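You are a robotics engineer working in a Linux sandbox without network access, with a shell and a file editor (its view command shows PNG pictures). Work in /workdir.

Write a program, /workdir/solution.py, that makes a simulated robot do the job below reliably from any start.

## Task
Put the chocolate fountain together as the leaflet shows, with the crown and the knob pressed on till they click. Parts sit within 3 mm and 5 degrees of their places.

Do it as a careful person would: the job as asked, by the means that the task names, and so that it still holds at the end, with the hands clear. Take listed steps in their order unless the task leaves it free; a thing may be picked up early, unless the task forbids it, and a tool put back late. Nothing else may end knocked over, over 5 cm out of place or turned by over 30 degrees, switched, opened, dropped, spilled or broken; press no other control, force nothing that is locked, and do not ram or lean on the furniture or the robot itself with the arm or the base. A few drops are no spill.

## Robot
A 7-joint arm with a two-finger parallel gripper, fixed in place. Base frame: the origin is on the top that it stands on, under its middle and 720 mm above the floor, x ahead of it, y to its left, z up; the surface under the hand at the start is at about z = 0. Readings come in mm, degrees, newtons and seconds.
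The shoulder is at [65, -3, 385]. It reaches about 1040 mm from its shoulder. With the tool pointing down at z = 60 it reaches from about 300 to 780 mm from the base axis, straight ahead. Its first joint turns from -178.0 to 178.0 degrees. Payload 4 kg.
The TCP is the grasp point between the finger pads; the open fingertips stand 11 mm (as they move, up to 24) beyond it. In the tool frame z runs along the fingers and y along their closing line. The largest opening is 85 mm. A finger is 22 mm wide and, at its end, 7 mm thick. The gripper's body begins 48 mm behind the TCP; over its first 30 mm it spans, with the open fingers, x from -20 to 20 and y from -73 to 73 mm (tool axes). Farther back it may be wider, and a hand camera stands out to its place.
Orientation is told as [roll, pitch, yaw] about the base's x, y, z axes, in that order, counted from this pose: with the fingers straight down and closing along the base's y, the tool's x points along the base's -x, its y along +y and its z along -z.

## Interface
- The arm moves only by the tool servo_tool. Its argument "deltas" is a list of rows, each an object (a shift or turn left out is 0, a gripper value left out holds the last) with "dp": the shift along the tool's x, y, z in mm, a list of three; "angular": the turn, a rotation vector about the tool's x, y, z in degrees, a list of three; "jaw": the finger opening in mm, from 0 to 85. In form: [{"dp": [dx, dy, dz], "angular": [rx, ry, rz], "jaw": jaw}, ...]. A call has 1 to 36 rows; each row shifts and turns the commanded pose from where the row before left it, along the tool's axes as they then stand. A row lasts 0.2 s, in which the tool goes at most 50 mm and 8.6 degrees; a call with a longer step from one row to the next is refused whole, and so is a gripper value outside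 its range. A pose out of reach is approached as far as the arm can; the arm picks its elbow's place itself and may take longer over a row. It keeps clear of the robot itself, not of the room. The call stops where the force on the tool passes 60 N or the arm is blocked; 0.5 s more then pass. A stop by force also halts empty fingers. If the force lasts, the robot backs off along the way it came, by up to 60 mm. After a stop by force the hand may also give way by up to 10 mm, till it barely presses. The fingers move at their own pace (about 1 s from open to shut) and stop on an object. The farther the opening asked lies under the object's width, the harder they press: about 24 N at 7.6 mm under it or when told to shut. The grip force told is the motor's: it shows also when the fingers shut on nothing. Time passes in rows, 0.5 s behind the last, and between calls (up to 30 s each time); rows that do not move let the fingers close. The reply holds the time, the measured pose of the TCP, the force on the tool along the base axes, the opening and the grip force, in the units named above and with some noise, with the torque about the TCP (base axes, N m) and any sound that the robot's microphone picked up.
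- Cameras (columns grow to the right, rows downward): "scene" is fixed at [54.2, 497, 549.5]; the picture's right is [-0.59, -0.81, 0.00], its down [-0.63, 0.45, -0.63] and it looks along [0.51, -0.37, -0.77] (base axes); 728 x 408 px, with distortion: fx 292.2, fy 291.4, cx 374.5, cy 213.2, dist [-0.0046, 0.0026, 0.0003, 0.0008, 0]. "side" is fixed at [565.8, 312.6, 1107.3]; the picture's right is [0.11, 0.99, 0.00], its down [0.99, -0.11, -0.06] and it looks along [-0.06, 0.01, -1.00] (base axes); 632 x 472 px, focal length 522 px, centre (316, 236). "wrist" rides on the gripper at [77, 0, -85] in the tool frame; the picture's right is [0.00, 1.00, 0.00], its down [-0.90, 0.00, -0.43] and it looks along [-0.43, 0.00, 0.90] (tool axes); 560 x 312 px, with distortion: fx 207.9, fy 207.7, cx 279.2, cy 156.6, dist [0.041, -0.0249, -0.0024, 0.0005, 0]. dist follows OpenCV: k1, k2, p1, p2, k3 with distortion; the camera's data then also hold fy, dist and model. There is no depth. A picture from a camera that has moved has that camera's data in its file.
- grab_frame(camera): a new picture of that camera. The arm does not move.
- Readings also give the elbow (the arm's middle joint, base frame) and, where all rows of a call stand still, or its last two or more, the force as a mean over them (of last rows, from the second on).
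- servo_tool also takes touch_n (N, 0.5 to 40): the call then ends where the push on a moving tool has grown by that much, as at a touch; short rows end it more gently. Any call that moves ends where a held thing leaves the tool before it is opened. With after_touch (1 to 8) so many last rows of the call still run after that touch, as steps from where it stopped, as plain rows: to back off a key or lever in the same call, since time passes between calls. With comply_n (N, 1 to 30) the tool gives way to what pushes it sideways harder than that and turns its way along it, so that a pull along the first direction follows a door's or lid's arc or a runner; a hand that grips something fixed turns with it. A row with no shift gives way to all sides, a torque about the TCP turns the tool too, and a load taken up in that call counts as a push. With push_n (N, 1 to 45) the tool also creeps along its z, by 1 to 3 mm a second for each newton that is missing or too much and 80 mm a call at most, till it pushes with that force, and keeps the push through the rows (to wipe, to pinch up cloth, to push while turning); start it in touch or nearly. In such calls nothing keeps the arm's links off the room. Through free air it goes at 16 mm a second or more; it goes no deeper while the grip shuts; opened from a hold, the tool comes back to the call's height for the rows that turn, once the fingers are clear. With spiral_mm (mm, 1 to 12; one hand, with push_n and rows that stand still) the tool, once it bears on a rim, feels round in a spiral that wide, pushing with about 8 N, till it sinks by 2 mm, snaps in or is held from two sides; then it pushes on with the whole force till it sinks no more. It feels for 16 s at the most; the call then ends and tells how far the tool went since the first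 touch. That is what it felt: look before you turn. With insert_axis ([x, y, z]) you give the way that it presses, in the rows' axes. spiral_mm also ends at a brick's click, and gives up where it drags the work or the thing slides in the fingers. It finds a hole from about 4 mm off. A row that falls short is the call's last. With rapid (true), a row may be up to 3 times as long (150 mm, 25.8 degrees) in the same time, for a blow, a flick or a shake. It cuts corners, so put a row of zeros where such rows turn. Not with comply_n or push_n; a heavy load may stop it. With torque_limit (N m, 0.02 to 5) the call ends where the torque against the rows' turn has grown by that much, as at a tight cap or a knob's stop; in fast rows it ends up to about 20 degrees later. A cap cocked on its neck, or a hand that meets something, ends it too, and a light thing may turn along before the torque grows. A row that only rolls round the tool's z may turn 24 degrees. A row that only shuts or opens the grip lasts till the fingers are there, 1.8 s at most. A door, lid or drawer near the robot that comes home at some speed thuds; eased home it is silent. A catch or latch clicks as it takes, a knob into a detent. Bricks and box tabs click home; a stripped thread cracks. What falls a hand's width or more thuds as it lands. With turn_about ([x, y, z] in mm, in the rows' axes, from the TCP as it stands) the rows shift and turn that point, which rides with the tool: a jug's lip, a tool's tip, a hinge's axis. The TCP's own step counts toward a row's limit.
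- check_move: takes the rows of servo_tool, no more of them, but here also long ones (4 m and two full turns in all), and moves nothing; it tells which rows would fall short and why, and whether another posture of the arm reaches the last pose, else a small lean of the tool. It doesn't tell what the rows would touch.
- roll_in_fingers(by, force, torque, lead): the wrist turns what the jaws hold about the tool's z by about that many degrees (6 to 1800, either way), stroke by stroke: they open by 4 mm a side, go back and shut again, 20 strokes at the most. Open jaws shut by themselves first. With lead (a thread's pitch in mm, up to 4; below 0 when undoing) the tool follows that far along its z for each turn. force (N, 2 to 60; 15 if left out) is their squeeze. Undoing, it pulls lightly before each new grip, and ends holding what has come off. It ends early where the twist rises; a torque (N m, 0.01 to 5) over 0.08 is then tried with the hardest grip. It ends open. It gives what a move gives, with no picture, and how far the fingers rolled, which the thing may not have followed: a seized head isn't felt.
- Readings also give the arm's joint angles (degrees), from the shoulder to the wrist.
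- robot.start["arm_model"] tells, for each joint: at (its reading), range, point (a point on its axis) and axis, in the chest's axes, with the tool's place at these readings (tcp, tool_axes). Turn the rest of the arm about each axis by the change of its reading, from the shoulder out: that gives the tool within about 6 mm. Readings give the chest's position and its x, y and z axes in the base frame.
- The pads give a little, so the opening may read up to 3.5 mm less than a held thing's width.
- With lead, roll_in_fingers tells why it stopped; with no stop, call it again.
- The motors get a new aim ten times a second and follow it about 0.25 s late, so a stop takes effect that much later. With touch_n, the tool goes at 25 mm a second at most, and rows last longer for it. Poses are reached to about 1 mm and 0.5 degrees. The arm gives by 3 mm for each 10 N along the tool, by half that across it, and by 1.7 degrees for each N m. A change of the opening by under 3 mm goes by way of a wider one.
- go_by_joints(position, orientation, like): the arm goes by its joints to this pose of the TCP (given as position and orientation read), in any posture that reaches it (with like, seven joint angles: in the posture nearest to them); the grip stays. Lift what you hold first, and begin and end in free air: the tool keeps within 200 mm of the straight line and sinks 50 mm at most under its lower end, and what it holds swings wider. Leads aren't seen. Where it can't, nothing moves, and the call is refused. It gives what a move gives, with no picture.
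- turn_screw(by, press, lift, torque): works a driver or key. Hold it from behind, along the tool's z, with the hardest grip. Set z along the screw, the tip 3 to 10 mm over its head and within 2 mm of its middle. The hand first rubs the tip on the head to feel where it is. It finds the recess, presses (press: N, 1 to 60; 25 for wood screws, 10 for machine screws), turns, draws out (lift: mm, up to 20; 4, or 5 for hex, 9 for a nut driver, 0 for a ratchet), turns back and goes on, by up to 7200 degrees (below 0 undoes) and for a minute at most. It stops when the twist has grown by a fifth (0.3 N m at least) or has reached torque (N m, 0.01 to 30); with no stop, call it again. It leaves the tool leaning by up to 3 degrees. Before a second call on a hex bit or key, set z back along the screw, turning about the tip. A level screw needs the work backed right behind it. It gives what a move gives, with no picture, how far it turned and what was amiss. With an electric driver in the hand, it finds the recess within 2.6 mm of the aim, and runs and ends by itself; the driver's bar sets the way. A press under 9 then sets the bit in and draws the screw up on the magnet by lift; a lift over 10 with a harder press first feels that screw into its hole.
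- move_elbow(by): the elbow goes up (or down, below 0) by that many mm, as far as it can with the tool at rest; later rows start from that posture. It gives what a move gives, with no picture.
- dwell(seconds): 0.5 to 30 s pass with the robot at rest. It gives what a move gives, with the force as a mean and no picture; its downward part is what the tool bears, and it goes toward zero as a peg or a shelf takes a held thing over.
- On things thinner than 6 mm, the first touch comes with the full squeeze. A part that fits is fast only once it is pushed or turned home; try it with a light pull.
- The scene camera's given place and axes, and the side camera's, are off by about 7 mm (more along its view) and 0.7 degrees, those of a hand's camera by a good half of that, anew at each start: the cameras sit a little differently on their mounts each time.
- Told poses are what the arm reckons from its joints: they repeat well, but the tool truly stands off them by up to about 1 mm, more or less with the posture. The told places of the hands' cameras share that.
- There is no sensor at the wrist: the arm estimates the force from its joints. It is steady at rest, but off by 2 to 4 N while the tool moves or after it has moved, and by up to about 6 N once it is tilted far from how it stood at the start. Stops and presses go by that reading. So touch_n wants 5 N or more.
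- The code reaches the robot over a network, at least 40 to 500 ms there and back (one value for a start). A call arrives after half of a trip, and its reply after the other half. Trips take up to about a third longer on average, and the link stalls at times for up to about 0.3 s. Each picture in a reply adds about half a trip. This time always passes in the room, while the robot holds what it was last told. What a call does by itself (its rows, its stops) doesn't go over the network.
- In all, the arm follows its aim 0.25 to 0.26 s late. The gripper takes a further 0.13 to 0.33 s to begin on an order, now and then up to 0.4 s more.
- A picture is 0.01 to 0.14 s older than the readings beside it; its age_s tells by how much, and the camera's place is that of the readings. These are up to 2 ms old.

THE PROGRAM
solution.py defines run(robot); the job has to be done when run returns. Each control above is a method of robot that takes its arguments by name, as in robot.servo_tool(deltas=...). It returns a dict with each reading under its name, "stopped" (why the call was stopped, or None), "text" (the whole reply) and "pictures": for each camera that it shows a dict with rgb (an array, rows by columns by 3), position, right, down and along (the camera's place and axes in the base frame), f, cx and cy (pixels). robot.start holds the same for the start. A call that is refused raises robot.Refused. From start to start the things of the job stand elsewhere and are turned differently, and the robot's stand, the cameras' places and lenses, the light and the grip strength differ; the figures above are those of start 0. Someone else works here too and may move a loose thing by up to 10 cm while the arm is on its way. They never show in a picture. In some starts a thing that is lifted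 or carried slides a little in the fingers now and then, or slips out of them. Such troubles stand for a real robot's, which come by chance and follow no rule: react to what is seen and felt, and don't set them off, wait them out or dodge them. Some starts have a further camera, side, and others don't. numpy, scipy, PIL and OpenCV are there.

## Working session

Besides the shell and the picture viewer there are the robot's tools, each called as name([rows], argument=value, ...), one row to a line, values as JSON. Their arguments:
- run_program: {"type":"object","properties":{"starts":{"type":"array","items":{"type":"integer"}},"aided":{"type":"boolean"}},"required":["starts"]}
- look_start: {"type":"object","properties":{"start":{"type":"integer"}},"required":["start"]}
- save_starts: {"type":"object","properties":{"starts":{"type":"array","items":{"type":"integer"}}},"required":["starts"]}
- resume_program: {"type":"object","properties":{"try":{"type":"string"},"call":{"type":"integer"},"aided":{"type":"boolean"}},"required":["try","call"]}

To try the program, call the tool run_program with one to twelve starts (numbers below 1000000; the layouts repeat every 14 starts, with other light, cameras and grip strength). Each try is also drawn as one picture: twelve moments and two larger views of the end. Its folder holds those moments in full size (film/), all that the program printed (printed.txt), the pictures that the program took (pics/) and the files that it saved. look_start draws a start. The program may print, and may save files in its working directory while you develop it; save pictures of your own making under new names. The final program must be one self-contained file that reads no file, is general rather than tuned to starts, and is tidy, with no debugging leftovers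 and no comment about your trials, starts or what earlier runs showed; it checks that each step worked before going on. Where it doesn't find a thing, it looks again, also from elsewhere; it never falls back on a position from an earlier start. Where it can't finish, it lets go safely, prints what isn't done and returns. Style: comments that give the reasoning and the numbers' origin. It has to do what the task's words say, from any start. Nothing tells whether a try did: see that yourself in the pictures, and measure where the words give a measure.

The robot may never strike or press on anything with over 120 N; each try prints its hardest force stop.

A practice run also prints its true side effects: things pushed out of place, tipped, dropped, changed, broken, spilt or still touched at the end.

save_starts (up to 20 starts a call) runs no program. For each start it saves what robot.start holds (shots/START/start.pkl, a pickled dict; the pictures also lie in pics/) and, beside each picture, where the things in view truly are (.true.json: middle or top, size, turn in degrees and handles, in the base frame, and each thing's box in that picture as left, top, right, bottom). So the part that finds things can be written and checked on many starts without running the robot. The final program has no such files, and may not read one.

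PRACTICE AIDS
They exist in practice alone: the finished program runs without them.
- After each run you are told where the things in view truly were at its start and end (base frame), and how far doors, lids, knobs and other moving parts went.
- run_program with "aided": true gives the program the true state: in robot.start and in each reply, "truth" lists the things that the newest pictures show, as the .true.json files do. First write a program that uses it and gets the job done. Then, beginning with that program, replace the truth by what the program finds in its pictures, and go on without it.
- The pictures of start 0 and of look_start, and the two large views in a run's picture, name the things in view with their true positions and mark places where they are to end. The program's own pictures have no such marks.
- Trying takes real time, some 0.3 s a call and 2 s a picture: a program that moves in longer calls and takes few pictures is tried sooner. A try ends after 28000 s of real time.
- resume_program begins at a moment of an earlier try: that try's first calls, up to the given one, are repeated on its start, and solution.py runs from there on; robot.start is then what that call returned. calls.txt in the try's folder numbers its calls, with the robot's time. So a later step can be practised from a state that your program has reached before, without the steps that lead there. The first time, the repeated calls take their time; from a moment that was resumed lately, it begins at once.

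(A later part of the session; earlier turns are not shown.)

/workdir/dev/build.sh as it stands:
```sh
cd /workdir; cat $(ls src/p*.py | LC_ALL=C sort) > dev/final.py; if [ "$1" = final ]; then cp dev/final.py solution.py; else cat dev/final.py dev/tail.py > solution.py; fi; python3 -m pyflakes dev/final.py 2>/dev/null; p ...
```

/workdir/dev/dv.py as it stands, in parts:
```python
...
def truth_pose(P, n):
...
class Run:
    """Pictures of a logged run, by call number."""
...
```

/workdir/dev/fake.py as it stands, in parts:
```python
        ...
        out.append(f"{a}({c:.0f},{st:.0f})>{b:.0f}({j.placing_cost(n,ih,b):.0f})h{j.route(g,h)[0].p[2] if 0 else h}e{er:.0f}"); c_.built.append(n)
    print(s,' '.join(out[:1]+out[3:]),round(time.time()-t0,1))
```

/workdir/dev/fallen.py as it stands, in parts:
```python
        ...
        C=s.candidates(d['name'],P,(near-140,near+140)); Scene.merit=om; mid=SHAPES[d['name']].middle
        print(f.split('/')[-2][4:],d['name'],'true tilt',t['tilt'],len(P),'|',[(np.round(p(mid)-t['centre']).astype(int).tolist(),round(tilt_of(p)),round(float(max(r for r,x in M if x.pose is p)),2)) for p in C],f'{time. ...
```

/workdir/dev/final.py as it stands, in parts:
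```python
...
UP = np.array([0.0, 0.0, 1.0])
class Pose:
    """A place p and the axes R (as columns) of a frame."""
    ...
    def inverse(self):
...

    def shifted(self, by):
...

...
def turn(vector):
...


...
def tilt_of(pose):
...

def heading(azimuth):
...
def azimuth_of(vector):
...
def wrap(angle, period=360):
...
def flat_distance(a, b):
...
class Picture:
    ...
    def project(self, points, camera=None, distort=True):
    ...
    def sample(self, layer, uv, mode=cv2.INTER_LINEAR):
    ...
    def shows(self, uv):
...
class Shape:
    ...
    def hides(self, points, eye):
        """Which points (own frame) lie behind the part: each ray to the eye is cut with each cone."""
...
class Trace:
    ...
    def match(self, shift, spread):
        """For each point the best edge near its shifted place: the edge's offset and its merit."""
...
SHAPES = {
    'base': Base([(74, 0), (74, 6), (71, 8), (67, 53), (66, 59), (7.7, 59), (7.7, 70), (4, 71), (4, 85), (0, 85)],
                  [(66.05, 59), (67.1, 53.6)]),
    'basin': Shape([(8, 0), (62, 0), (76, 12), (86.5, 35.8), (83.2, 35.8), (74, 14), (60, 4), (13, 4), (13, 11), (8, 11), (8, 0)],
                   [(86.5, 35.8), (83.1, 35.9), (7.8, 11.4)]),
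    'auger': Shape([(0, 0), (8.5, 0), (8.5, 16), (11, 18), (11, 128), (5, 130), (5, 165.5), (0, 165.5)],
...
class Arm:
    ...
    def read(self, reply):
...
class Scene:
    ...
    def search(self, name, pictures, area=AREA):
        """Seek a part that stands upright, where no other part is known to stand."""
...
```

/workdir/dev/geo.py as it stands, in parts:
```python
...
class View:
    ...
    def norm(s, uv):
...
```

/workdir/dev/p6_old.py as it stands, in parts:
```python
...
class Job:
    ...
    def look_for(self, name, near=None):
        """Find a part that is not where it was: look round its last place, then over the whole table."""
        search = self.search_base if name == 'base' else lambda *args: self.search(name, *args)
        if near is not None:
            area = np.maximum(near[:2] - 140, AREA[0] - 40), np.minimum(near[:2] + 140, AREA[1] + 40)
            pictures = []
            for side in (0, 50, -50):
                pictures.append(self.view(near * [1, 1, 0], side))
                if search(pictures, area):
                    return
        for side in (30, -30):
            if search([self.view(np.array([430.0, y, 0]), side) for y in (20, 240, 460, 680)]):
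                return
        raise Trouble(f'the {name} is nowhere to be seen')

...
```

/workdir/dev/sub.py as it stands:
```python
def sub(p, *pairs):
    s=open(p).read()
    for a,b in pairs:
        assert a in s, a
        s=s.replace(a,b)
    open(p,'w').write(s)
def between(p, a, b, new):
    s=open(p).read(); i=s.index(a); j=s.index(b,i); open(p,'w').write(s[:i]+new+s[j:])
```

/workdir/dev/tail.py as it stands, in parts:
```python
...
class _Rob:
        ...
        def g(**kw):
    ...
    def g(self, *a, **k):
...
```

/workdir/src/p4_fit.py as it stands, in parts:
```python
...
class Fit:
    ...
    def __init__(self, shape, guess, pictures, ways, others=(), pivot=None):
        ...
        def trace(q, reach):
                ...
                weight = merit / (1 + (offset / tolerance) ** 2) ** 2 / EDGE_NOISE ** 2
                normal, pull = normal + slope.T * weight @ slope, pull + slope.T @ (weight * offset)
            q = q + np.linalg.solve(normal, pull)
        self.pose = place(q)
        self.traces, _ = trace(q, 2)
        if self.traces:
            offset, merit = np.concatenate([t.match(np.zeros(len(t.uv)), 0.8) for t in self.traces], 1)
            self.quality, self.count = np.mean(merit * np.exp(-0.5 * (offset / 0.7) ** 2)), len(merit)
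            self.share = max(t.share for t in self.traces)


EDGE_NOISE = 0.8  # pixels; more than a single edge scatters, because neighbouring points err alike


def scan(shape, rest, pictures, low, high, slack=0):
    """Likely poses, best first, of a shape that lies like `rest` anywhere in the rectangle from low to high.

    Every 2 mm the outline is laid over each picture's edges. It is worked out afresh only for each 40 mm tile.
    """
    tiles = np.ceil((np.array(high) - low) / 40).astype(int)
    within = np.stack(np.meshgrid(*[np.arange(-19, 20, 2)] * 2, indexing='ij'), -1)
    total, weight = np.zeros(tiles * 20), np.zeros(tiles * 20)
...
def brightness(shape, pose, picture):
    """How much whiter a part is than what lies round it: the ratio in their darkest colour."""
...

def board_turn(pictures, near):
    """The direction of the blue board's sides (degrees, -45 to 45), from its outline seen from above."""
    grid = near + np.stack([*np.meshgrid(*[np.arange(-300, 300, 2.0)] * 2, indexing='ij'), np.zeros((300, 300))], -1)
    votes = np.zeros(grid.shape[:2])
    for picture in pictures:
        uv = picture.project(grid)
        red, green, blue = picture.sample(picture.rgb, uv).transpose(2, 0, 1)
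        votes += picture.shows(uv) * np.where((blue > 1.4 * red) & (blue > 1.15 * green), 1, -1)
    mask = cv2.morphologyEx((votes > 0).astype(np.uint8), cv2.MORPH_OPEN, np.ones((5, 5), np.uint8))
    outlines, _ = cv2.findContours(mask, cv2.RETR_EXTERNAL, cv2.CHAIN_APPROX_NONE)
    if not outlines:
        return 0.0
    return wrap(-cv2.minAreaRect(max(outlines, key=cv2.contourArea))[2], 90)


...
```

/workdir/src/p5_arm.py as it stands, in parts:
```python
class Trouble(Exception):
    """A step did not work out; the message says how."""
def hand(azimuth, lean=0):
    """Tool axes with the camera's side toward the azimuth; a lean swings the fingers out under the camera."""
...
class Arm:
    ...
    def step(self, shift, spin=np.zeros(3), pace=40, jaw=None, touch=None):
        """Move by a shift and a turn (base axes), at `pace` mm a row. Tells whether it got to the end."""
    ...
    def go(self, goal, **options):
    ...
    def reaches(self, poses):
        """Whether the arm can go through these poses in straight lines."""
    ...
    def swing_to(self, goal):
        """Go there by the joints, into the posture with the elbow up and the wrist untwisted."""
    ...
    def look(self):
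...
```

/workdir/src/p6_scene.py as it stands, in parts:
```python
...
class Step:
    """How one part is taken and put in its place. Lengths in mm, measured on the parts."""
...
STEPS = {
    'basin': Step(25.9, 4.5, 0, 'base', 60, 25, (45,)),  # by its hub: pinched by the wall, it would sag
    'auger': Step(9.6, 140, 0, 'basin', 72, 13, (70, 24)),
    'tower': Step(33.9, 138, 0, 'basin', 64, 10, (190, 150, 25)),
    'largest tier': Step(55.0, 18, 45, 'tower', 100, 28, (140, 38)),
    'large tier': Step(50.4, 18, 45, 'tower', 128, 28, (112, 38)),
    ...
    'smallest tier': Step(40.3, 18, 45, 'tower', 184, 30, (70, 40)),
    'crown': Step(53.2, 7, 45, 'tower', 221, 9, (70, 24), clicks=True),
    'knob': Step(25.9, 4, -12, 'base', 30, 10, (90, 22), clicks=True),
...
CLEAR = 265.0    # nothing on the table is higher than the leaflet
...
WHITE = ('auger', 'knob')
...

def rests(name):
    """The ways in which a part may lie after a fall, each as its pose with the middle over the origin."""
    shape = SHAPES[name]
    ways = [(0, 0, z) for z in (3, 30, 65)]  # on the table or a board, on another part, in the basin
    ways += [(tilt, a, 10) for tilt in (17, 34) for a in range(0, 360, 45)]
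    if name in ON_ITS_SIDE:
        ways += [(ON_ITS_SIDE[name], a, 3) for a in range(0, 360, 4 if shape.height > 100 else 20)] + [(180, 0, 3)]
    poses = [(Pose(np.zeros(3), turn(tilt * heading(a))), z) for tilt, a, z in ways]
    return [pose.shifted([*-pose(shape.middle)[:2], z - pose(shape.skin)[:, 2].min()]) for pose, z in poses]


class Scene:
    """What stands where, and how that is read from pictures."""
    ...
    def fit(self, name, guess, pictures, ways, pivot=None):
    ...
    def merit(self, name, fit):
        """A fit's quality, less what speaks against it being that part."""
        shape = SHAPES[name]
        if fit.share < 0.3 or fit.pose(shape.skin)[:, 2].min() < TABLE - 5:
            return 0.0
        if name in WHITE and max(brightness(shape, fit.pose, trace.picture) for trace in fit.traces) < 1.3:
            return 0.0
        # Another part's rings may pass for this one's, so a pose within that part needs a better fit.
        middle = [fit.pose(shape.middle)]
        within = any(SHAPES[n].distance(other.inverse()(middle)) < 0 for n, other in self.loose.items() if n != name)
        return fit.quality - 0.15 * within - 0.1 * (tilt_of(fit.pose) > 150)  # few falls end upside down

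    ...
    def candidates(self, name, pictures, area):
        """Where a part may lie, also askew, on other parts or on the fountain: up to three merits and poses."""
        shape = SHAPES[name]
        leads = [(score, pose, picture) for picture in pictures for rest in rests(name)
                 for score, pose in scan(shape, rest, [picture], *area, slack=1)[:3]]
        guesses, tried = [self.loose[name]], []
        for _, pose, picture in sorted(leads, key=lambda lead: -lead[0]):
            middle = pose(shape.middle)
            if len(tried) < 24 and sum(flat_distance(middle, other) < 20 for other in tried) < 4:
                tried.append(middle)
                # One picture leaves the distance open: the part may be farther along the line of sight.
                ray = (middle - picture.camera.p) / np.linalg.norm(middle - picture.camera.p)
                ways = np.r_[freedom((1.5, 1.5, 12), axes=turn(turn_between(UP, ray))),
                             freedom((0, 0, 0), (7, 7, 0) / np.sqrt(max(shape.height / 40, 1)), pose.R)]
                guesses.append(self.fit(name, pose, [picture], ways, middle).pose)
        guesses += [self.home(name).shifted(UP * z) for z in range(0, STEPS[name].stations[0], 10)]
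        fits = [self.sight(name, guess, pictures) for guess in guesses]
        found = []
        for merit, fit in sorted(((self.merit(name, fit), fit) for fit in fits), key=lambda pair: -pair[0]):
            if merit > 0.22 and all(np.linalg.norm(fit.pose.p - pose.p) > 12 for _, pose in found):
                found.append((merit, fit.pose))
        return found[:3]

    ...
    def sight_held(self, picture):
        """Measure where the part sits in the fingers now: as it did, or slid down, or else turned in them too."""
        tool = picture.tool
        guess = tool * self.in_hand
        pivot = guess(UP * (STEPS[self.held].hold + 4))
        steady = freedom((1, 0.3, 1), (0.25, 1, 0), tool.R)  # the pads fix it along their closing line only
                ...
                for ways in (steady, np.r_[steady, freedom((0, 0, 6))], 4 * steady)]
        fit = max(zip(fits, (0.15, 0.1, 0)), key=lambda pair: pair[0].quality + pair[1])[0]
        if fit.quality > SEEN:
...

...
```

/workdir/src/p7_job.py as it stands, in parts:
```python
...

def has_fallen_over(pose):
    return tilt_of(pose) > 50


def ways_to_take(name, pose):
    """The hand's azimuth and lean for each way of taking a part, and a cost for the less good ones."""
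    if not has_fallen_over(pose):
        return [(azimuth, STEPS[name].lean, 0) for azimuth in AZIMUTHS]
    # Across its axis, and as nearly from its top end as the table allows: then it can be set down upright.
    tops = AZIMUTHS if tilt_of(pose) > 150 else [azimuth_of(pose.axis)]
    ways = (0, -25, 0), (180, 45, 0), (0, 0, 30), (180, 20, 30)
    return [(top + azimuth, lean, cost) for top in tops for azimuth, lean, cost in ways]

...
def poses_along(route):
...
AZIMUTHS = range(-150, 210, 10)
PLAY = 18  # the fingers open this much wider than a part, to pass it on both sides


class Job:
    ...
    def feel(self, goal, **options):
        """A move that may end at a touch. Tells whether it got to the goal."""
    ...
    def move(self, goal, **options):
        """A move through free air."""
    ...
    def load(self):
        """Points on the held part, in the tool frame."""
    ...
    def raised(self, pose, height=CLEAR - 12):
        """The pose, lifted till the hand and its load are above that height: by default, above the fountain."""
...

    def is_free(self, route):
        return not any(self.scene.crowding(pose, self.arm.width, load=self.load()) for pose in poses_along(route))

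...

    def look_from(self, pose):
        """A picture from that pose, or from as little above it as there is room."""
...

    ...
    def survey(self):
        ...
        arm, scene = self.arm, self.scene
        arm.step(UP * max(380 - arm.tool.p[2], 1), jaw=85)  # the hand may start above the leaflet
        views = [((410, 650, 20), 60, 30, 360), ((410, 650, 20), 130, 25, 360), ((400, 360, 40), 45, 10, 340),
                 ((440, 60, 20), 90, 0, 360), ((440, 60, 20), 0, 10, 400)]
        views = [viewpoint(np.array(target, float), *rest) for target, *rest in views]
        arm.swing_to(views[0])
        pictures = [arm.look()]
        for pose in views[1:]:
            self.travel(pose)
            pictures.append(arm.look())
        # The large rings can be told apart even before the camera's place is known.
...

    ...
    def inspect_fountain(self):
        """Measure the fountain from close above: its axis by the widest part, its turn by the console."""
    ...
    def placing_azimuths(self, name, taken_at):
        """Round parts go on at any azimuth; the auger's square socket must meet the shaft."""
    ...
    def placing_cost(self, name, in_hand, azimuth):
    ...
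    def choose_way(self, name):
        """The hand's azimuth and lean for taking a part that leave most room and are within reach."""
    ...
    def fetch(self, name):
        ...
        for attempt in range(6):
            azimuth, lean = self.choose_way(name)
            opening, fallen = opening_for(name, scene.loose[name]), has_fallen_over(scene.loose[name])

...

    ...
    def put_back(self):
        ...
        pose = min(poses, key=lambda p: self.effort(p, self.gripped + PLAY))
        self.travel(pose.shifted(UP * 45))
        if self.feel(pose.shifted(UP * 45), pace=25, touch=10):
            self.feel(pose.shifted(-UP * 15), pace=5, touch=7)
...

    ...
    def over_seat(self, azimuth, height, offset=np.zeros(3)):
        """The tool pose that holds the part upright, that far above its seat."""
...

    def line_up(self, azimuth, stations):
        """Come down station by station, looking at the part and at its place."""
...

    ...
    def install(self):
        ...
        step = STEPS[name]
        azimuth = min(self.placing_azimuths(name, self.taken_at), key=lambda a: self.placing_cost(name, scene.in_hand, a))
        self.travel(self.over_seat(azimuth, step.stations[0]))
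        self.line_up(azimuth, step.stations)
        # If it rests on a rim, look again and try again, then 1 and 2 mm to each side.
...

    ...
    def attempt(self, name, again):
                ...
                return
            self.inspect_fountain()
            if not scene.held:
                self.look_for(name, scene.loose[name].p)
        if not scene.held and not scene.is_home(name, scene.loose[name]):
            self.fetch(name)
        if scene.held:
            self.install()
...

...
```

```bash
cd /workdir && cat > /tmp/s.py <<'EOF'
import glob,re,collections,numpy as np
out=collections.defaultdict(list)
for f in sorted(glob.glob('/workdir/runs/01[56]*/log.txt')):
    L=open(f).read().split('\n')
    for i,l in enumerate(L):
        if not l.startswith('   HELD'): continue
        M=[re.search(r'fit (.*?) \[\d+\] q(\S+) .*? (\[[^]]*\]) tilt(\[[^]]*\]).*TRUE(\[[^]]*\]) z\[(\S+), (\S+)\] yaw\S+ tilt(\d+)',x) for x in L[i-3:i]]
        if not all(M): continue
        q=[float(m.group(2)) for m in M]; V=lambda s:np.array(s[1:-1].split(),float)
        tl=np.hypot(*V(M[2].group(4))); dz=V(M[1].group(3))[2]-V(M[0].group(3))[2]
        n=M[0].group(1); tt=int(M[0].group(8))
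        if q[2]-q[0]>0.025 or q[1]-q[0]>0.025: print(f.split('/')[-2],n,q,'fit tilt %.1f'%tl,'true',tt,'z',[V(m.group(3))[2] for m in M],M[0].group(6),M[0].group(7))
        out[n].append(q[0])
for n,v in out.items(): print(n,len(v),np.round(np.percentile(v,[0,10,50]),2))
EOF
python3 /tmp/s.py | sed 's/np.float64//g' | cut -c5-130 | awk 'NR<=70'
```

```text
start13 auger [0.69, 0.66, 0.74] fit tilt 0.4 true 1 z [(95.6), (98.3), (97.2)] 97.0 263.0
start13 knob [0.57, 0.58, 0.64] fit tilt 1.8 true 1 z [(121.0), (121.5), (121.5)] 123.0 143.0
start13 knob [0.44, 0.44, 0.47] fit tilt 2.0 true 2 z [(50.9), (50.9), (51.3)] 53.0 73.0
start13 knob [0.46, 0.47, 0.49] fit tilt 0.8 true 0 z [(50.6), (50.6), (50.8)] 53.0 73.0
start13 knob [0.63, 0.65, 0.67] fit tilt 1.3 true 0 z [(119.3), (119.2), (118.9)] 121.0 140.0
start13 knob [0.49, 0.5, 0.54] fit tilt 0.6 true 1 z [(51.4), (51.2), (50.5)] 53.0 72.0
start32 auger [0.44, 0.48, 0.6] fit tilt 0.2 true 0 z [(141.0), (138.3), (140.9)] 142.0 308.0
start32 knob [0.58, 0.6, 0.61] fit tilt 0.6 true 0 z [(51.3), (51.3), (51.4)] 53.0 72.0
start33 largest tier [0.63, 0.63, 0.66] fit tilt 0.5 true 0 z [(137.1), (137.2), (137.1)] 138.0 164.0
start34 auger [0.31, 0.33, 0.45] fit tilt 1.4 true 0 z [(141.2), (141.9), (142.6)] 142.0 308.0
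start34 auger [0.32, 0.32, 0.5] fit tilt 3.0 true 0 z [(95.1), (94.2), (96.9)] 96.0 263.0
start34 knob [0.66, 0.67, 0.8] fit tilt 2.9 true 0 z [(119.6), (119.7), (120.0)] 121.0 140.0
start34 knob [0.61, 0.59, 0.69] fit tilt 2.3 true 1 z [(50.6), (50.6), (51.0)] 52.0 71.0
start35 basin [0.43, 0.46, 0.47] fit tilt 0.4 true 0 z [(104.9), (104.8), (104.9)] 106.0 142.0
start35 basin [0.41, 0.44, 0.49] fit tilt 0.2 true 0 z [(103.5), (104.8), (105.2)] 105.0 142.0
start36 auger [0.49, 0.48, 0.62] fit tilt 1.2 true 1 z [(141.4), (141.2), (144.1)] 142.0 309.0
start36 auger [0.54, 0.53, 0.64] fit tilt 0.9 true 1 z [(95.5), (98.5), (96.3)] 96.0 263.0
start36 knob [0.67, 0.66, 0.76] fit tilt 2.9 true 0 z [(120.0), (120.2), (120.9)] 121.0 140.0
start36 knob [0.61, 0.6, 0.64] fit tilt 0.4 true 0 z [(50.9), (50.6), (50.6)] 52.0 71.0
start37 auger [0.51, 0.53, 0.55] fit tilt 1.1 true 0 z [(141.4), (140.3), (141.2)] 142.0 309.0
start37 auger [0.52, 0.52, 0.58] fit tilt 0.6 true 1 z [(95.2), (94.7), (96.8)] 97.0 263.0
start37 knob [0.79, 0.79, 0.85] fit tilt 2.1 true 0 z [(119.9), (119.8), (119.8)] 121.0 140.0
start38 auger [0.36, 0.38, 0.42] fit tilt 1.3 true 1 z [(141.5), (140.9), (141.8)] 142.0 308.0
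start38 auger [0.4, 0.36, 0.44] fit tilt 0.9 true 1 z [(94.9), (95.0), (95.9)] 95.0 262.0
start39 auger [0.47, 0.5, 0.52] fit tilt 1.9 true 0 z [(94.7), (94.1), (95.7)] 96.0 262.0
start39 knob [0.83, 0.83, 0.86] fit tilt 2.0 true 0 z [(119.8), (119.7), (119.9)] 121.0 140.0
start5 large tier [0.65, 0.64, 0.68] fit tilt 1.0 true 1 z [(238.5), (238.3), (238.4)] 237.0 266.0
start35 auger [0.49, 0.5, 0.57] fit tilt 0.4 true 0 z [(141.7), (142.6), (142.4)] 142.0 308.0
start35 auger [0.55, 0.56, 0.59] fit tilt 1.7 true 1 z [(95.0), (95.0), (93.9)] 96.0 262.0
start35 small tier [0.58, 0.54, 0.68] fit tilt 6.4 true 6 z [(193.5), (199.1), (194.4)] 188.0 226.0
start35 small tier [0.59, 0.59, 0.7] fit tilt 6.7 true 7 z [(192.3), (192.4), (193.1)] 186.0 226.0
start35 small tier [0.56, 0.56, 0.7] fit tilt 6.9 true 7 z [(193.0), (193.0), (193.8)] 187.0 227.0
start35 small tier [0.52, 0.52, 0.7] fit tilt 7.2 true 7 z [(192.7), (192.7), (193.7)] 187.0 227.0
start35 knob [0.82, 0.82, 0.86] fit tilt 2.1 true 0 z [(119.9), (120.1), (120.1)] 121.0 140.0
start38 auger [0.4, 0.39, 0.46] fit tilt 0.6 true 0 z [(141.5), (142.1), (141.5)] 142.0 308.0
start38 knob [0.67, 0.66, 0.75] fit tilt 2.6 true 0 z [(120.5), (120.6), (120.8)] 121.0 140.0
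start38 knob [0.39, 0.38, 0.48] fit tilt 0.9 true 1 z [(50.0), (49.5), (49.8)] 51.0 71.0
start40 basin [0.41, 0.41, 0.47] fit tilt 0.7 true 1 z [(104.6), (104.6), (105.1)] 104.0 142.0
start40 auger [0.49, 0.48, 0.52] fit tilt 0.4 true 0 z [(141.4), (141.1), (141.5)] 143.0 309.0
start40 auger [0.5, 0.49, 0.53] fit tilt 0.4 true 0 z [(94.8), (94.9), (94.9)] 96.0 262.0
start40 tower [0.52, 0.52, 0.59] fit tilt 0.7 true 1 z [(254.0), (254.4), (253.7)] 254.0 420.0
start40 largest tier [0.51, 0.48, 0.58] fit tilt 3.9 true 0 z [(137.4), (139.2), (136.1)] 138.0 164.0
start40 large tier [0.6, 0.6, 0.63] fit tilt 0.6 true 0 z [(238.4), (238.4), (238.5)] 239.0 264.0
start40 small tier [0.52, 0.52, 0.56] fit tilt 1.7 true 2 z [(238.9), (239.0), (238.7)] 237.0 266.0
start40 smallest tier [0.42, 0.43, 0.46] fit tilt 0.3 true 0 z [(254.3), (254.6), (254.6)] 255.0 280.0
start41 auger [0.5, 0.5, 0.63] fit tilt 2.7 true 0 z [(95.0), (95.2), (92.7)] 96.0 262.0
start41 tower [0.44, 0.68, 0.68] fit tilt 0.5 true 0 z [(212.5), (208.0), (208.1)] 208.0 374.0
start41 knob [0.8, 0.81, 0.86] fit tilt 2.3 true 0 z [(119.7), (119.8), (120.1)] 121.0 140.0
start41 knob [0.62, 0.65, 0.65] fit tilt 0.9 true 1 z [(51.0), (51.1), (51.4)] 52.0 72.0
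start42 smallest tier [0.5, 0.64, 0.64] fit tilt 4.1 true 3 z [(255.5), (247.8), (248.1)] 244.0 274.0
start44 auger [0.46, 0.45, 0.49] fit tilt 0.3 true 0 z [(141.9), (142.6), (141.3)] 142.0 308.0
start44 auger [0.49, 0.49, 0.57] fit tilt 2.3 true 0 z [(95.5), (95.4), (93.6)] 95.0 262.0
start45 auger [0.53, 0.51, 0.57] fit tilt 0.3 true 1 z [(141.6), (142.9), (141.4)] 142.0 309.0
start45 auger [0.43, 0.42, 0.49] fit tilt 1.9 true 1 z [(95.5), (96.0), (96.5)] 96.0 262.0
start45 knob [0.72, 0.71, 0.8] fit tilt 2.3 true 0 z [(119.1), (118.9), (119.0)] 121.0 140.0
start46 small tier [0.6, 0.6, 0.63] fit tilt 0.5 true 0 z [(240.3), (240.4), (240.3)] 240.0 266.0
start47 auger [0.66, 0.69, 0.7] fit tilt 0.3 true 0 z [(94.8), (96.1), (95.5)] 96.0 262.0
start48 knob [0.72, 0.72, 0.75] fit tilt 2.1 true 1 z [(118.6), (118.6), (118.7)] 120.0 139.0
start49 basin [0.42, 0.44, 0.49] fit tilt 0.3 true 0 z [(104.3), (104.2), (104.8)] 104.0 141.0
start49 knob [0.71, 0.71, 0.74] fit tilt 0.5 true 0 z [(119.1), (119.3), (119.5)] 120.0 139.0
start49 knob [0.63, 0.62, 0.66] fit tilt 0.2 true 0 z [(51.3), (51.3), (51.5)] 52.0 71.0
n 26 [0.41 0.42 0.46]
r 43 [0.31 0.41 0.51]
r 63 [0.44 0.6  0.67]
est tier 43 [0.5  0.53 0.62]
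e tier 43 [0.58 0.61 0.68]
l tier 49 [0.52 0.56 0.66]
lest tier 42 [0.42 0.5  0.6 ]
n 38 [0.52 0.6  0.66]
 45 [0.39 0.47 0.63]
```

```bash
cd /workdir && cat > /tmp/c.py <<'EOF'
exec(open('/workdir/dev/dv.py').read())
sh=SHAPES['crown']
def tone(pose,P):
    pts=sh.skin[~sh.hides(sh.skin,pose.inverse()(P.camera.p))]
    uv=P.project(pose(pts)); ok=P.shows(uv)
    if ok.mean()<0.7: return None
    c=P.sample(P.rgb,uv)[ok]; return np.median(c,0)
rng=np.random.default_rng(0); T=[];F=[]
for d in sorted(glob.glob('/workdir/runs/016_*')):
    R=Run(d); t=[];f=[]
    for n in list(R.by)[:40]:
        m=R.by[n]
        if m['held'] or 'crown' in m['built'] or m['tool'][0][2]<200: continue
        P=R[n]; p=truth_pose(P,'crown')
        if p is None or np.linalg.norm(p.p-P.camera.p)>450: continue
        c=tone(p,P)
        if c is not None: t.append(c)
        for k in range(10):
            c=tone(Pose([rng.uniform(540,590),rng.uniform(-50,300),5]),P)
            if c is not None: f.append(c)
    t=np.array(t);f=np.array(f)
    print(d[-7:],len(t),'true rgb',np.round(np.median(t,0),2),'g range',np.round([t[:,1].min(),t[:,1].max()],2),'table',np.round(np.median(f,0),2),np.round(np.percentile(f[:,1],[2,20]),2))
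R=Run('016_start40')
for n in (219,221,223,230,234):
    print(n,tone(Pose([462,301,22]-turn(74*heading(-30))@sh.middle,turn(74*heading(-30))),R[n]))
EOF
python3 /tmp/c.py
```

```text
start35 9 true rgb [0.44 0.43 0.51] g range [0.4  0.48] table [1.38 1.26 1.01] [0.93 1.13]
start38 8 true rgb [0.4  0.41 0.48] g range [0.38 0.49] table [1.28 1.2  1.  ] [0.89 1.09]
start40 6 true rgb [0.39 0.4  0.47] g range [0.39 0.42] table [1.29 1.18 0.97] [0.83 1.13]
start41 6 true rgb [0.46 0.44 0.5 ] g range [0.42 0.45] table [1.43 1.3  1.06] [0.87 1.07]
start42 6 true rgb [0.46 0.46 0.48] g range [0.4  0.49] table [1.37 1.31 1.01] [0.92 1.17]
start43 6 true rgb [0.35 0.35 0.42] g range [0.33 0.46] table [1.22 1.08 0.91] [0.87 1.01]
start44 7 true rgb [0.41 0.4  0.47] g range [0.38 0.48] table [1.3  1.18 0.97] [0.83 1.03]
start45 6 true rgb [0.46 0.49 0.58] g range [0.41 0.53] table [1.34 1.26 1.06] [0.87 1.11]
start46 6 true rgb [0.54 0.53 0.59] g range [0.44 0.58] table [1.54 1.45 1.17] [0.83 1.2 ]
start47 11 true rgb [0.42 0.41 0.44] g range [0.38 0.53] table [1.24 1.09 0.92] [0.89 1.03]
start48 6 true rgb [0.44 0.42 0.48] g range [0.4  0.46] table [1.23 1.15 0.98] [0.82 1.  ]
start49 7 true rgb [0.35 0.36 0.44] g range [0.35 0.68] table [1.25 1.11 0.89] [0.86 1.01]
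219 [0.54895985 0.5627673  0.478769  ]
221 [0.6467495  0.6212224  0.60169494]
223 [0.67450774 0.7052712  0.76736677]
230 [0.44403002 0.3606544  0.3164763 ]
234 [0.5926215  0.57310045 0.56490105]
```

```bash
cd /workdir && cat > /tmp/e4.py <<'EOF'
exec(open('/workdir/dev/sub.py').read())
J='/workdir/src/p7_job.py'; S='/workdir/src/p6_scene.py'; F='/workdir/src/p4_fit.py'; A='/workdir/src/p5_arm.py'
sub(F,
 ('''            self.share = max(t.share for t in self.traces)

''','''            self.share = max(t.share for t in self.traces)

    def weakest(self):
        """The quality among the edges that run one way, for the worst way. A table's edge fits one way only."""
        ways = np.array([heading(a)[:2] for a in range(0, 180, 30)]).T
        hits, weights = 0, 1
        for t in self.traces:
            offset, merit = t.match(np.zeros(len(t.uv)), 0.8)
            weight = (t.normal @ ways) ** 8
            hits, weights = hits + (merit * np.exp(-0.5 * (offset / 0.7) ** 2)) @ weight, weights + weight.sum(0)
        return np.min(hits / weights)

'''),
 ('''def board_turn(''','''def darkness(shape, pose, picture):
    """How light a part is in its brightest colour, as a share of the picture's usual level."""
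    uv = picture.project(pose(shape.skin[~shape.hides(shape.skin, pose.inverse()(picture.camera.p))]))
    levels = picture.sample(picture.rgb, uv)[picture.shows(uv)].max(1)
    return np.median(levels) if len(levels) > 3 else 1.0


def board_turn('''))
sub(S,
 ('''def rests(name):''','''def has_fallen_over(pose):
    return tilt_of(pose) > 50


def has_its_colour(name, pose, picture):
    """The crown is dark brown (0.4 to 0.75, where table and boards have 0.9 and more); steel mirrors any colour."""
    if name in WHITE:
        return brightness(SHAPES[name], pose, picture) > 1.3
    return name != 'crown' or darkness(SHAPES[name], pose, picture) < 0.85


def rests(name):'''),
 ('''        if name in WHITE and max(brightness(shape, fit.pose, trace.picture) for trace in fit.traces) < 1.3:
            return 0.0
''','''        if not any(has_its_colour(name, fit.pose, trace.picture) for trace in fit.traces):
            return 0.0
        quality = min(fit.quality, 2 * fit.weakest()) if has_fallen_over(fit.pose) else fit.quality
'''),
 ('return fit.quality - 0.15 * within','return quality - 0.15 * within'),
 ("scan(shape, rest, [picture], *area, slack=1)[:3]]","scan(shape, rest, [picture], *area, slack=1)[:8 if name in (*WHITE, 'crown') else 3]]"),
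 ("            if len(tried) < 24 and sum(flat_distance(middle, other) < 20 for other in tried) < 4:\n",
  "            rivals = sum(flat_distance(middle, other) < 20 for other in tried)\n            if len(tried) < 24 and rivals < 6 and has_its_colour(name, pose, picture):\n"),
 ("fit = max(zip(fits, (0.15, 0.1, 0)), key=lambda pair: pair[0].quality + pair[1])[0]",
  "doubt = 0.15 if self.held in WHITE else 0.08  # what more freedom gains by chance; white parts have few edges\n        fit = max(zip(fits, (doubt, doubt - 0.05, 0)), key=lambda pair: pair[0].quality + pair[1])[0]"),
)
sub(J,('''def has_fallen_over(pose):
    return tilt_of(pose) > 50


''',''))
EOF
python3 /tmp/e4.py && bash dev/build.sh && cat > /tmp/f.py <<'EOF'
exec(open('/workdir/dev/dv.py').read()); import time
def scene_of(m):
    s=Scene(); s.base=Pose(*m['base']); s.built=list(m['built']); s.loose={n:Pose(*p) for n,p in m['loose'].items()}; return s
R=Run('016_start40'); mid=SHAPES['crown'].middle; c=np.array([462,301,22.])
for ns,near,r in (((219,221,223),(452,228),140),((234,238),(462,301),20),((226,230),(569,133),20),((269,273),(650,104),20),((277,281),(447,206),20)):
    P=[R[n] for n in ns]; s=scene_of(P[0].m); t0=time.time(); near=np.array(near,float); s.loose['crown']=Pose([*near,8])
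    C=s.candidates('crown',P,(near-r,near+r))
    print(ns,[(np.round(p(mid)-c).astype(int).tolist(),round(tilt_of(p)),round(azimuth_of(p.axis)),round(float(m),2)) for m,p in C],f'{time.time()-t0:.0f}s')
EOF
python3 /tmp/f.py; sed -i 's/^        C=s.candidates.*/        s.loose[d["name"]]=Pose([*near,8]); C=s.candidates(d["name"],P,(near-140,near+140)); Scene.merit=om; mid=SHAPES[d["name"]].middle/; s/round(float(max(r for r,x in M if x.pose is p)),2)) for p in C/round(float(m),2)) for m,p in C/' dev/fallen.py; timeout 550 python3 dev/fallen.py crown,knob
```

```text
1290 dev/final.py
(219, 221, 223) [([0, 1, 2], 76, -143, 0.43), ([53, 58, 3], 74, 61, 0.29)] 10s
(234, 238) [] 2s
(226, 230) [] 0s
(269, 273) [] 2s
(277, 281) [] 1s
start20 crown true tilt 0 3 | [([0, 0, -2], 1, 0.54), ([13, -24, -45], 78, 0.32), ([-4, -9, -22], 0, 0.32)] 10s
start21 crown true tilt 0 3 | [([-1, -1, -1], 0, 0.52), ([-130, 99, 7], 77, 0.29)] 10s
start21 knob true tilt 0 3 | [([0, -1, -1], 3, 0.69), ([1, -1, -22], 0, 0.33), ([-2, 9, 25], 5, 0.31)] 8s
start22 knob true tilt 90 3 | [([0, -1, 5], 0, 0.36), ([130, -44, 58], 5, 0.29), ([97, 92, 4], 20, 0.25)] 7s
start23 crown true tilt 180 3 | [([0, 1, -2], 179, 0.58), ([50, 110, 10], 81, 0.36), ([6, 10, 9], 33, 0.31)] 9s
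start23 knob true tilt 28 3 | [([0, 0, -4], 30, 0.68), ([2, 0, -26], 0, 0.35), ([15, 1, 29], 4, 0.3)] 8s
start24 knob true tilt 0 3 | [([0, 0, -1], 0, 0.79), ([0, 0, -6], 174, 0.63), ([104, 32, 52], 5, 0.27)] 8s
start25 crown true tilt 0 3 | [([1, 1, -1], 0, 0.51), ([-77, 205, 12], 71, 0.22)] 11s
start25 knob true tilt 0 3 | [([0, 0, -1], 0, 0.73), ([0, 0, -6], 175, 0.69), ([104, 30, 54], 5, 0.22)] 9s
start26 crown true tilt 169 3 | [([-2, 0, 1], 172, 0.48), ([2, 0, -2], 22, 0.36), ([-3, 1, 0], 33, 0.33)] 10s
start26 knob true tilt 0 3 | [([0, -1, -1], 0, 0.73), ([13, 53, -1], 0, 0.33), ([16, 53, 12], 16, 0.3)] 8s
start27 crown true tilt 23 3 | [([-62, 158, 1], 73, 0.37), ([0, 0, -3], 21, 0.36), ([-66, 178, -2], 75, 0.35)] 11s
start28 crown true tilt 74 3 | [([7, 0, 6], 76, 0.5), ([49, 109, 7], 70, 0.41), ([26, 33, 1], 76, 0.28)] 10s
start28 knob true tilt 0 3 | [([0, 0, -1], 0, 0.77), ([-1, 0, -8], 171, 0.63), ([114, 17, -1], 0, 0.24)] 8s
start29 crown true tilt 0 3 | [([-72, 172, 5], 74, 0.38), ([-1, 1, -1], 0, 0.36), ([-41, -3, 0], 69, 0.35)] 10s
start30 crown true tilt 180 3 | [([0, 1, 0], 179, 0.66), ([-1, 1, -10], 16, 0.45), ([-40, -31, 2], 70, 0.27)] 9s
start31 crown true tilt 74 3 | [([1, 2, -1], 73, 0.54)] 10s
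start31 knob true tilt 90 3 | [([1, 1, 5], 0, 0.41), ([41, 132, 5], 0, 0.35), ([2, 1, 0], 175, 0.29)] 8s
```

```bash
cd /workdir && cat > /tmp/e5.py <<'EOF'
exec(open('/workdir/dev/sub.py').read())
J='/workdir/src/p7_job.py'; S='/workdir/src/p6_scene.py'; A='/workdir/src/p5_arm.py'
between(J,'    def is_free(','    def look_from(','''    def carrying_route(self, goal):
        """The way for the held part: low over the table to beside the goal, and only there upward.

        A part that slips out from so low stays upright. The flat tiers do from any height, and the hand that
        leans over them has no room beside the fountain, so they go straight up.
        """
        def crowding(pose):
            return self.scene.crowding(pose, self.gripped, load=self.load())

        toward = azimuth_of(self.arm.tool.p - goal.p)
        spots = [goal.shifted(far * heading(toward + a)) for far in (70, 110, 150, 200) for a in (0, -25, 25, -50, 50)]
        for height in (35, 55, 85) if STEPS[self.scene.held].lean < 30 else ():  # 35 clears the peg on the board
            for spot in spots:
                route = self.route(spot.shifted(-UP * spot.p[2]), height) + [spot, goal]
                allowed = min(crowding(route[0]), 50) + 1  # it may start as close as 8 mm to a neighbour
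                if all(crowding(pose) < allowed for pose in poses_along(route)[::-1]):
                    return route
        return self.route(goal)

    def follow(self, route, pace, jaw=None):
        if route[0].p[2] > self.arm.tool.p[2] + 3:
            self.move(route[0], pace=pace)
        for pose in route[1:]:
            self.move(pose, pace=pace, jaw=jaw)

    def travel(self, goal, jaw=None):
        """Go to above the goal, over everything."""
        self.follow(self.route(goal), 48, jaw)

    def unwind(self):
        """Straight moves wind the arm up toward its joints' stops: swing it, high up, into its plain posture."""
        self.arm.go(self.raised(self.arm.tool, CLEAR + 110))
        self.arm.swing_to(Pose([400, 300, 420], hand(40, 10)))

''')
sub(J,
 ("        arm.step(UP * max(380 - arm.tool.p[2], 1), jaw=85)  # the hand may start above the leaflet\n","        self.unwind()\n"),
 ('''        arm.swing_to(views[0])
        pictures = [arm.look()]
        for pose in views[1:]:
            self.travel(pose)
''','''        pictures = []
        for pose in views:
            self.travel(pose, jaw=85)
'''),
 ('''            azimuth, lean = self.choose_way(name)
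''','''            self.unwind()
            azimuth, lean = self.choose_way(name)
'''),
 ("        self.travel(pose.shifted(UP * 45))\n        if self.feel(pose.shifted(UP * 45), pace=25, touch=10):",
  "        self.follow(self.carrying_route(pose.shifted(UP * 45)), CARRYING)\n        if self.feel(pose.shifted(UP * 45), pace=25, touch=10):"),
 ('''        azimuth = min(self.placing_azimuths(name, self.taken_at), key=lambda a: self.placing_cost(name, scene.in_hand, a))
        self.travel(self.over_seat(azimuth, step.stations[0]))
''','''        azimuth = self.bring()
'''),
 ('''    def line_up(self''','''    def bring(self):
        """Carry the held part to above its place; tells the hand's azimuth there."""
        scene, name = self.scene, self.scene.held
        azimuths = self.placing_azimuths(name, self.taken_at)
        for azimuth in sorted(azimuths, key=lambda a: self.placing_cost(name, scene.in_hand, a))[:12]:
            route = self.carrying_route(self.over_seat(azimuth, STEPS[name].stations[0]))
            if self.arm.reaches(route + [self.over_seat(azimuth, 0)]):
                self.follow(route, CARRYING)
                return azimuth
        raise Trouble(f'the place of the {name} is out of reach')

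    def line_up(self'''),
 ('''            self.inspect_fountain()
            if not scene.held:
''','''            if not scene.held:
                self.unwind()
            self.inspect_fountain()
            if not scene.held:
'''),
 ('''PLAY = 18  # the fingers open this much wider than a part, to pass it on both sides
''','''PLAY = 18      # the fingers open this much wider than a part, to pass it on both sides
CARRYING = 18  # mm a row, 90 mm a second: the auger, the least steady part, would topple from a little more
'''),
)
sub(S,("'crown': Step(53.2, 7, 45,","'crown': Step(53.2, 5, 0,"))
EOF
python3 /tmp/e5.py && bash dev/build.sh && python3 - <<'EOF'
s=open('/workdir/dev/fake.py').read()
i=s.index('        h=next('); j=s.index("    print(s,' '")
s=s[:i]+'''        j.gripped=STEPS[n].width; r=j.carrying_route(g); er=min(map(elbow_room,poses_along(r))); low=(r[0]*ih).p[2]; c_.held=None
        if STEPS[n].lean<30: out.append(f"{n[:2]} {a}({c:.0f},{st:.0f})>{b:.0f}({j.placing_cost(n,ih,b):.0f})h{low:.0f},{flat_distance(r[-2].p,g.p):.0f}@{wrap(azimuth_of(r[-2].p-g.p)-azimuth_of(p.p-g.p)):.0f}")
        c_.built.append(n)
'''+s[j:].replace('out[:1]+out[3:]','out')
open('/workdir/dev/fake.py','w').write(s)
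EOF
python3 dev/fake.py
```

```text
1323 dev/final.py
0 ba 10(0,0)>40(59)h35,200@0 au 0(0,0)>-9(11)h35,150@-50 to 0(0,0)>50(0)h35,150@-25 cr 40(0,1)>50(0)h35,200@-25 kn 20(0,0)>-10(140)h35,70@25 4.2
1 ba 10(0,0)>20(62)h35,200@0 au 10(0,0)>-23(19)h55,150@0 to -10(0,0)>50(0)h35,200@-25 cr 40(0,1)>50(0)h35,200@-25 kn 20(0,0)>-30(146)h35,70@25 5.4
2 ba 10(0,0)>30(60)h35,200@0 au 10(0,0)>-12(13)h35,200@-50 to 0(0,0)>50(0)h35,150@-50 cr 40(0,1)>50(0)h35,200@-25 kn 20(0,0)>-20(143)h35,70@50 4.8
3 ba 10(0,0)>40(59)h35,200@0 au 10(0,0)>-3(8)h55,150@0 to 0(0,0)>50(0)h35,150@-50 cr 50(0,2)>50(0)h35,200@-25 kn 20(0,0)>0(139)h35,110@0 5.5
4 ba 10(0,0)>20(62)h35,200@0 au 10(0,0)>-25(18)h55,150@0 to 0(0,0)>50(0)h35,200@-25 cr 50(0,2)>50(0)h35,200@-25 kn 20(0,0)>-30(146)h35,70@25 4.9
5 ba 10(0,0)>30(61)h35,200@0 au 10(0,0)>-10(17)h55,150@0 to 0(0,0)>50(0)h35,150@-25 cr 40(0,1)>50(0)h35,200@-25 kn 20(0,0)>-20(145)h35,70@25 4.7
6 ba 10(0,0)>30(61)h35,200@0 au 10(0,0)>-6(13)h55,150@0 to 0(0,0)>50(0)h35,200@-25 cr 40(0,1)>50(0)h35,200@-25 kn 20(0,0)>-10(142)h35,70@50 4.9
7 ba 10(0,0)>70(62)h35,200@0 au 0(0,0)>27(2)h35,150@-50 to 0(0,0)>50(0)h35,150@-25 cr 40(0,1)>50(0)h35,200@-25 kn 20(0,0)>30(135)h35,110@25 4.1
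8 ba 10(0,0)>50(59)h35,200@0 au 0(0,0)>4(6)h55,150@0 to 0(0,0)>50(0)h35,200@-25 cr 40(0,1)>50(0)h35,200@-25 kn 20(0,0)>10(138)h35,110@25 5.5
9 ba 10(0,0)>60(60)h35,200@0 au 10(0,0)>24(4)h35,150@-50 to 0(0,0)>50(0)h35,150@-25 cr 40(0,1)>50(0)h35,200@-25 kn 20(0,0)>20(136)h35,110@25 4.2
10 ba 10(0,0)>60(59)h35,200@0 au 0(0,0)>13(3)h35,200@-50 to 0(0,0)>40(0)h35,150@-50 cr 40(0,1)>40(0)h35,200@-25 kn 20(0,0)>20(137)h35,110@25 4.7
11 ba 10(0,0)>40(60)h35,200@0 au 0(0,0)>-3(10)h55,150@0 to 0(0,0)>50(0)h35,150@-25 cr 40(0,1)>50(0)h35,200@-25 kn 20(0,0)>0(139)h35,70@50 5.0
12 ba 10(0,0)>20(62)h35,200@0 au 10(0,0)>-23(19)h55,150@0 to -10(0,0)>50(0)h55,150@0 cr 40(0,1)>50(0)h35,200@-25 kn 20(0,0)>-30(146)h35,70@25 5.6
13 ba 10(0,0)>40(59)h35,200@0 au 10(0,0)>0(8)h55,150@0 to 0(0,0)>50(0)h35,150@-25 cr 50(0,2)>50(0)h35,200@-25 kn 20(0,0)>0(139)h35,110@0 4.5
```

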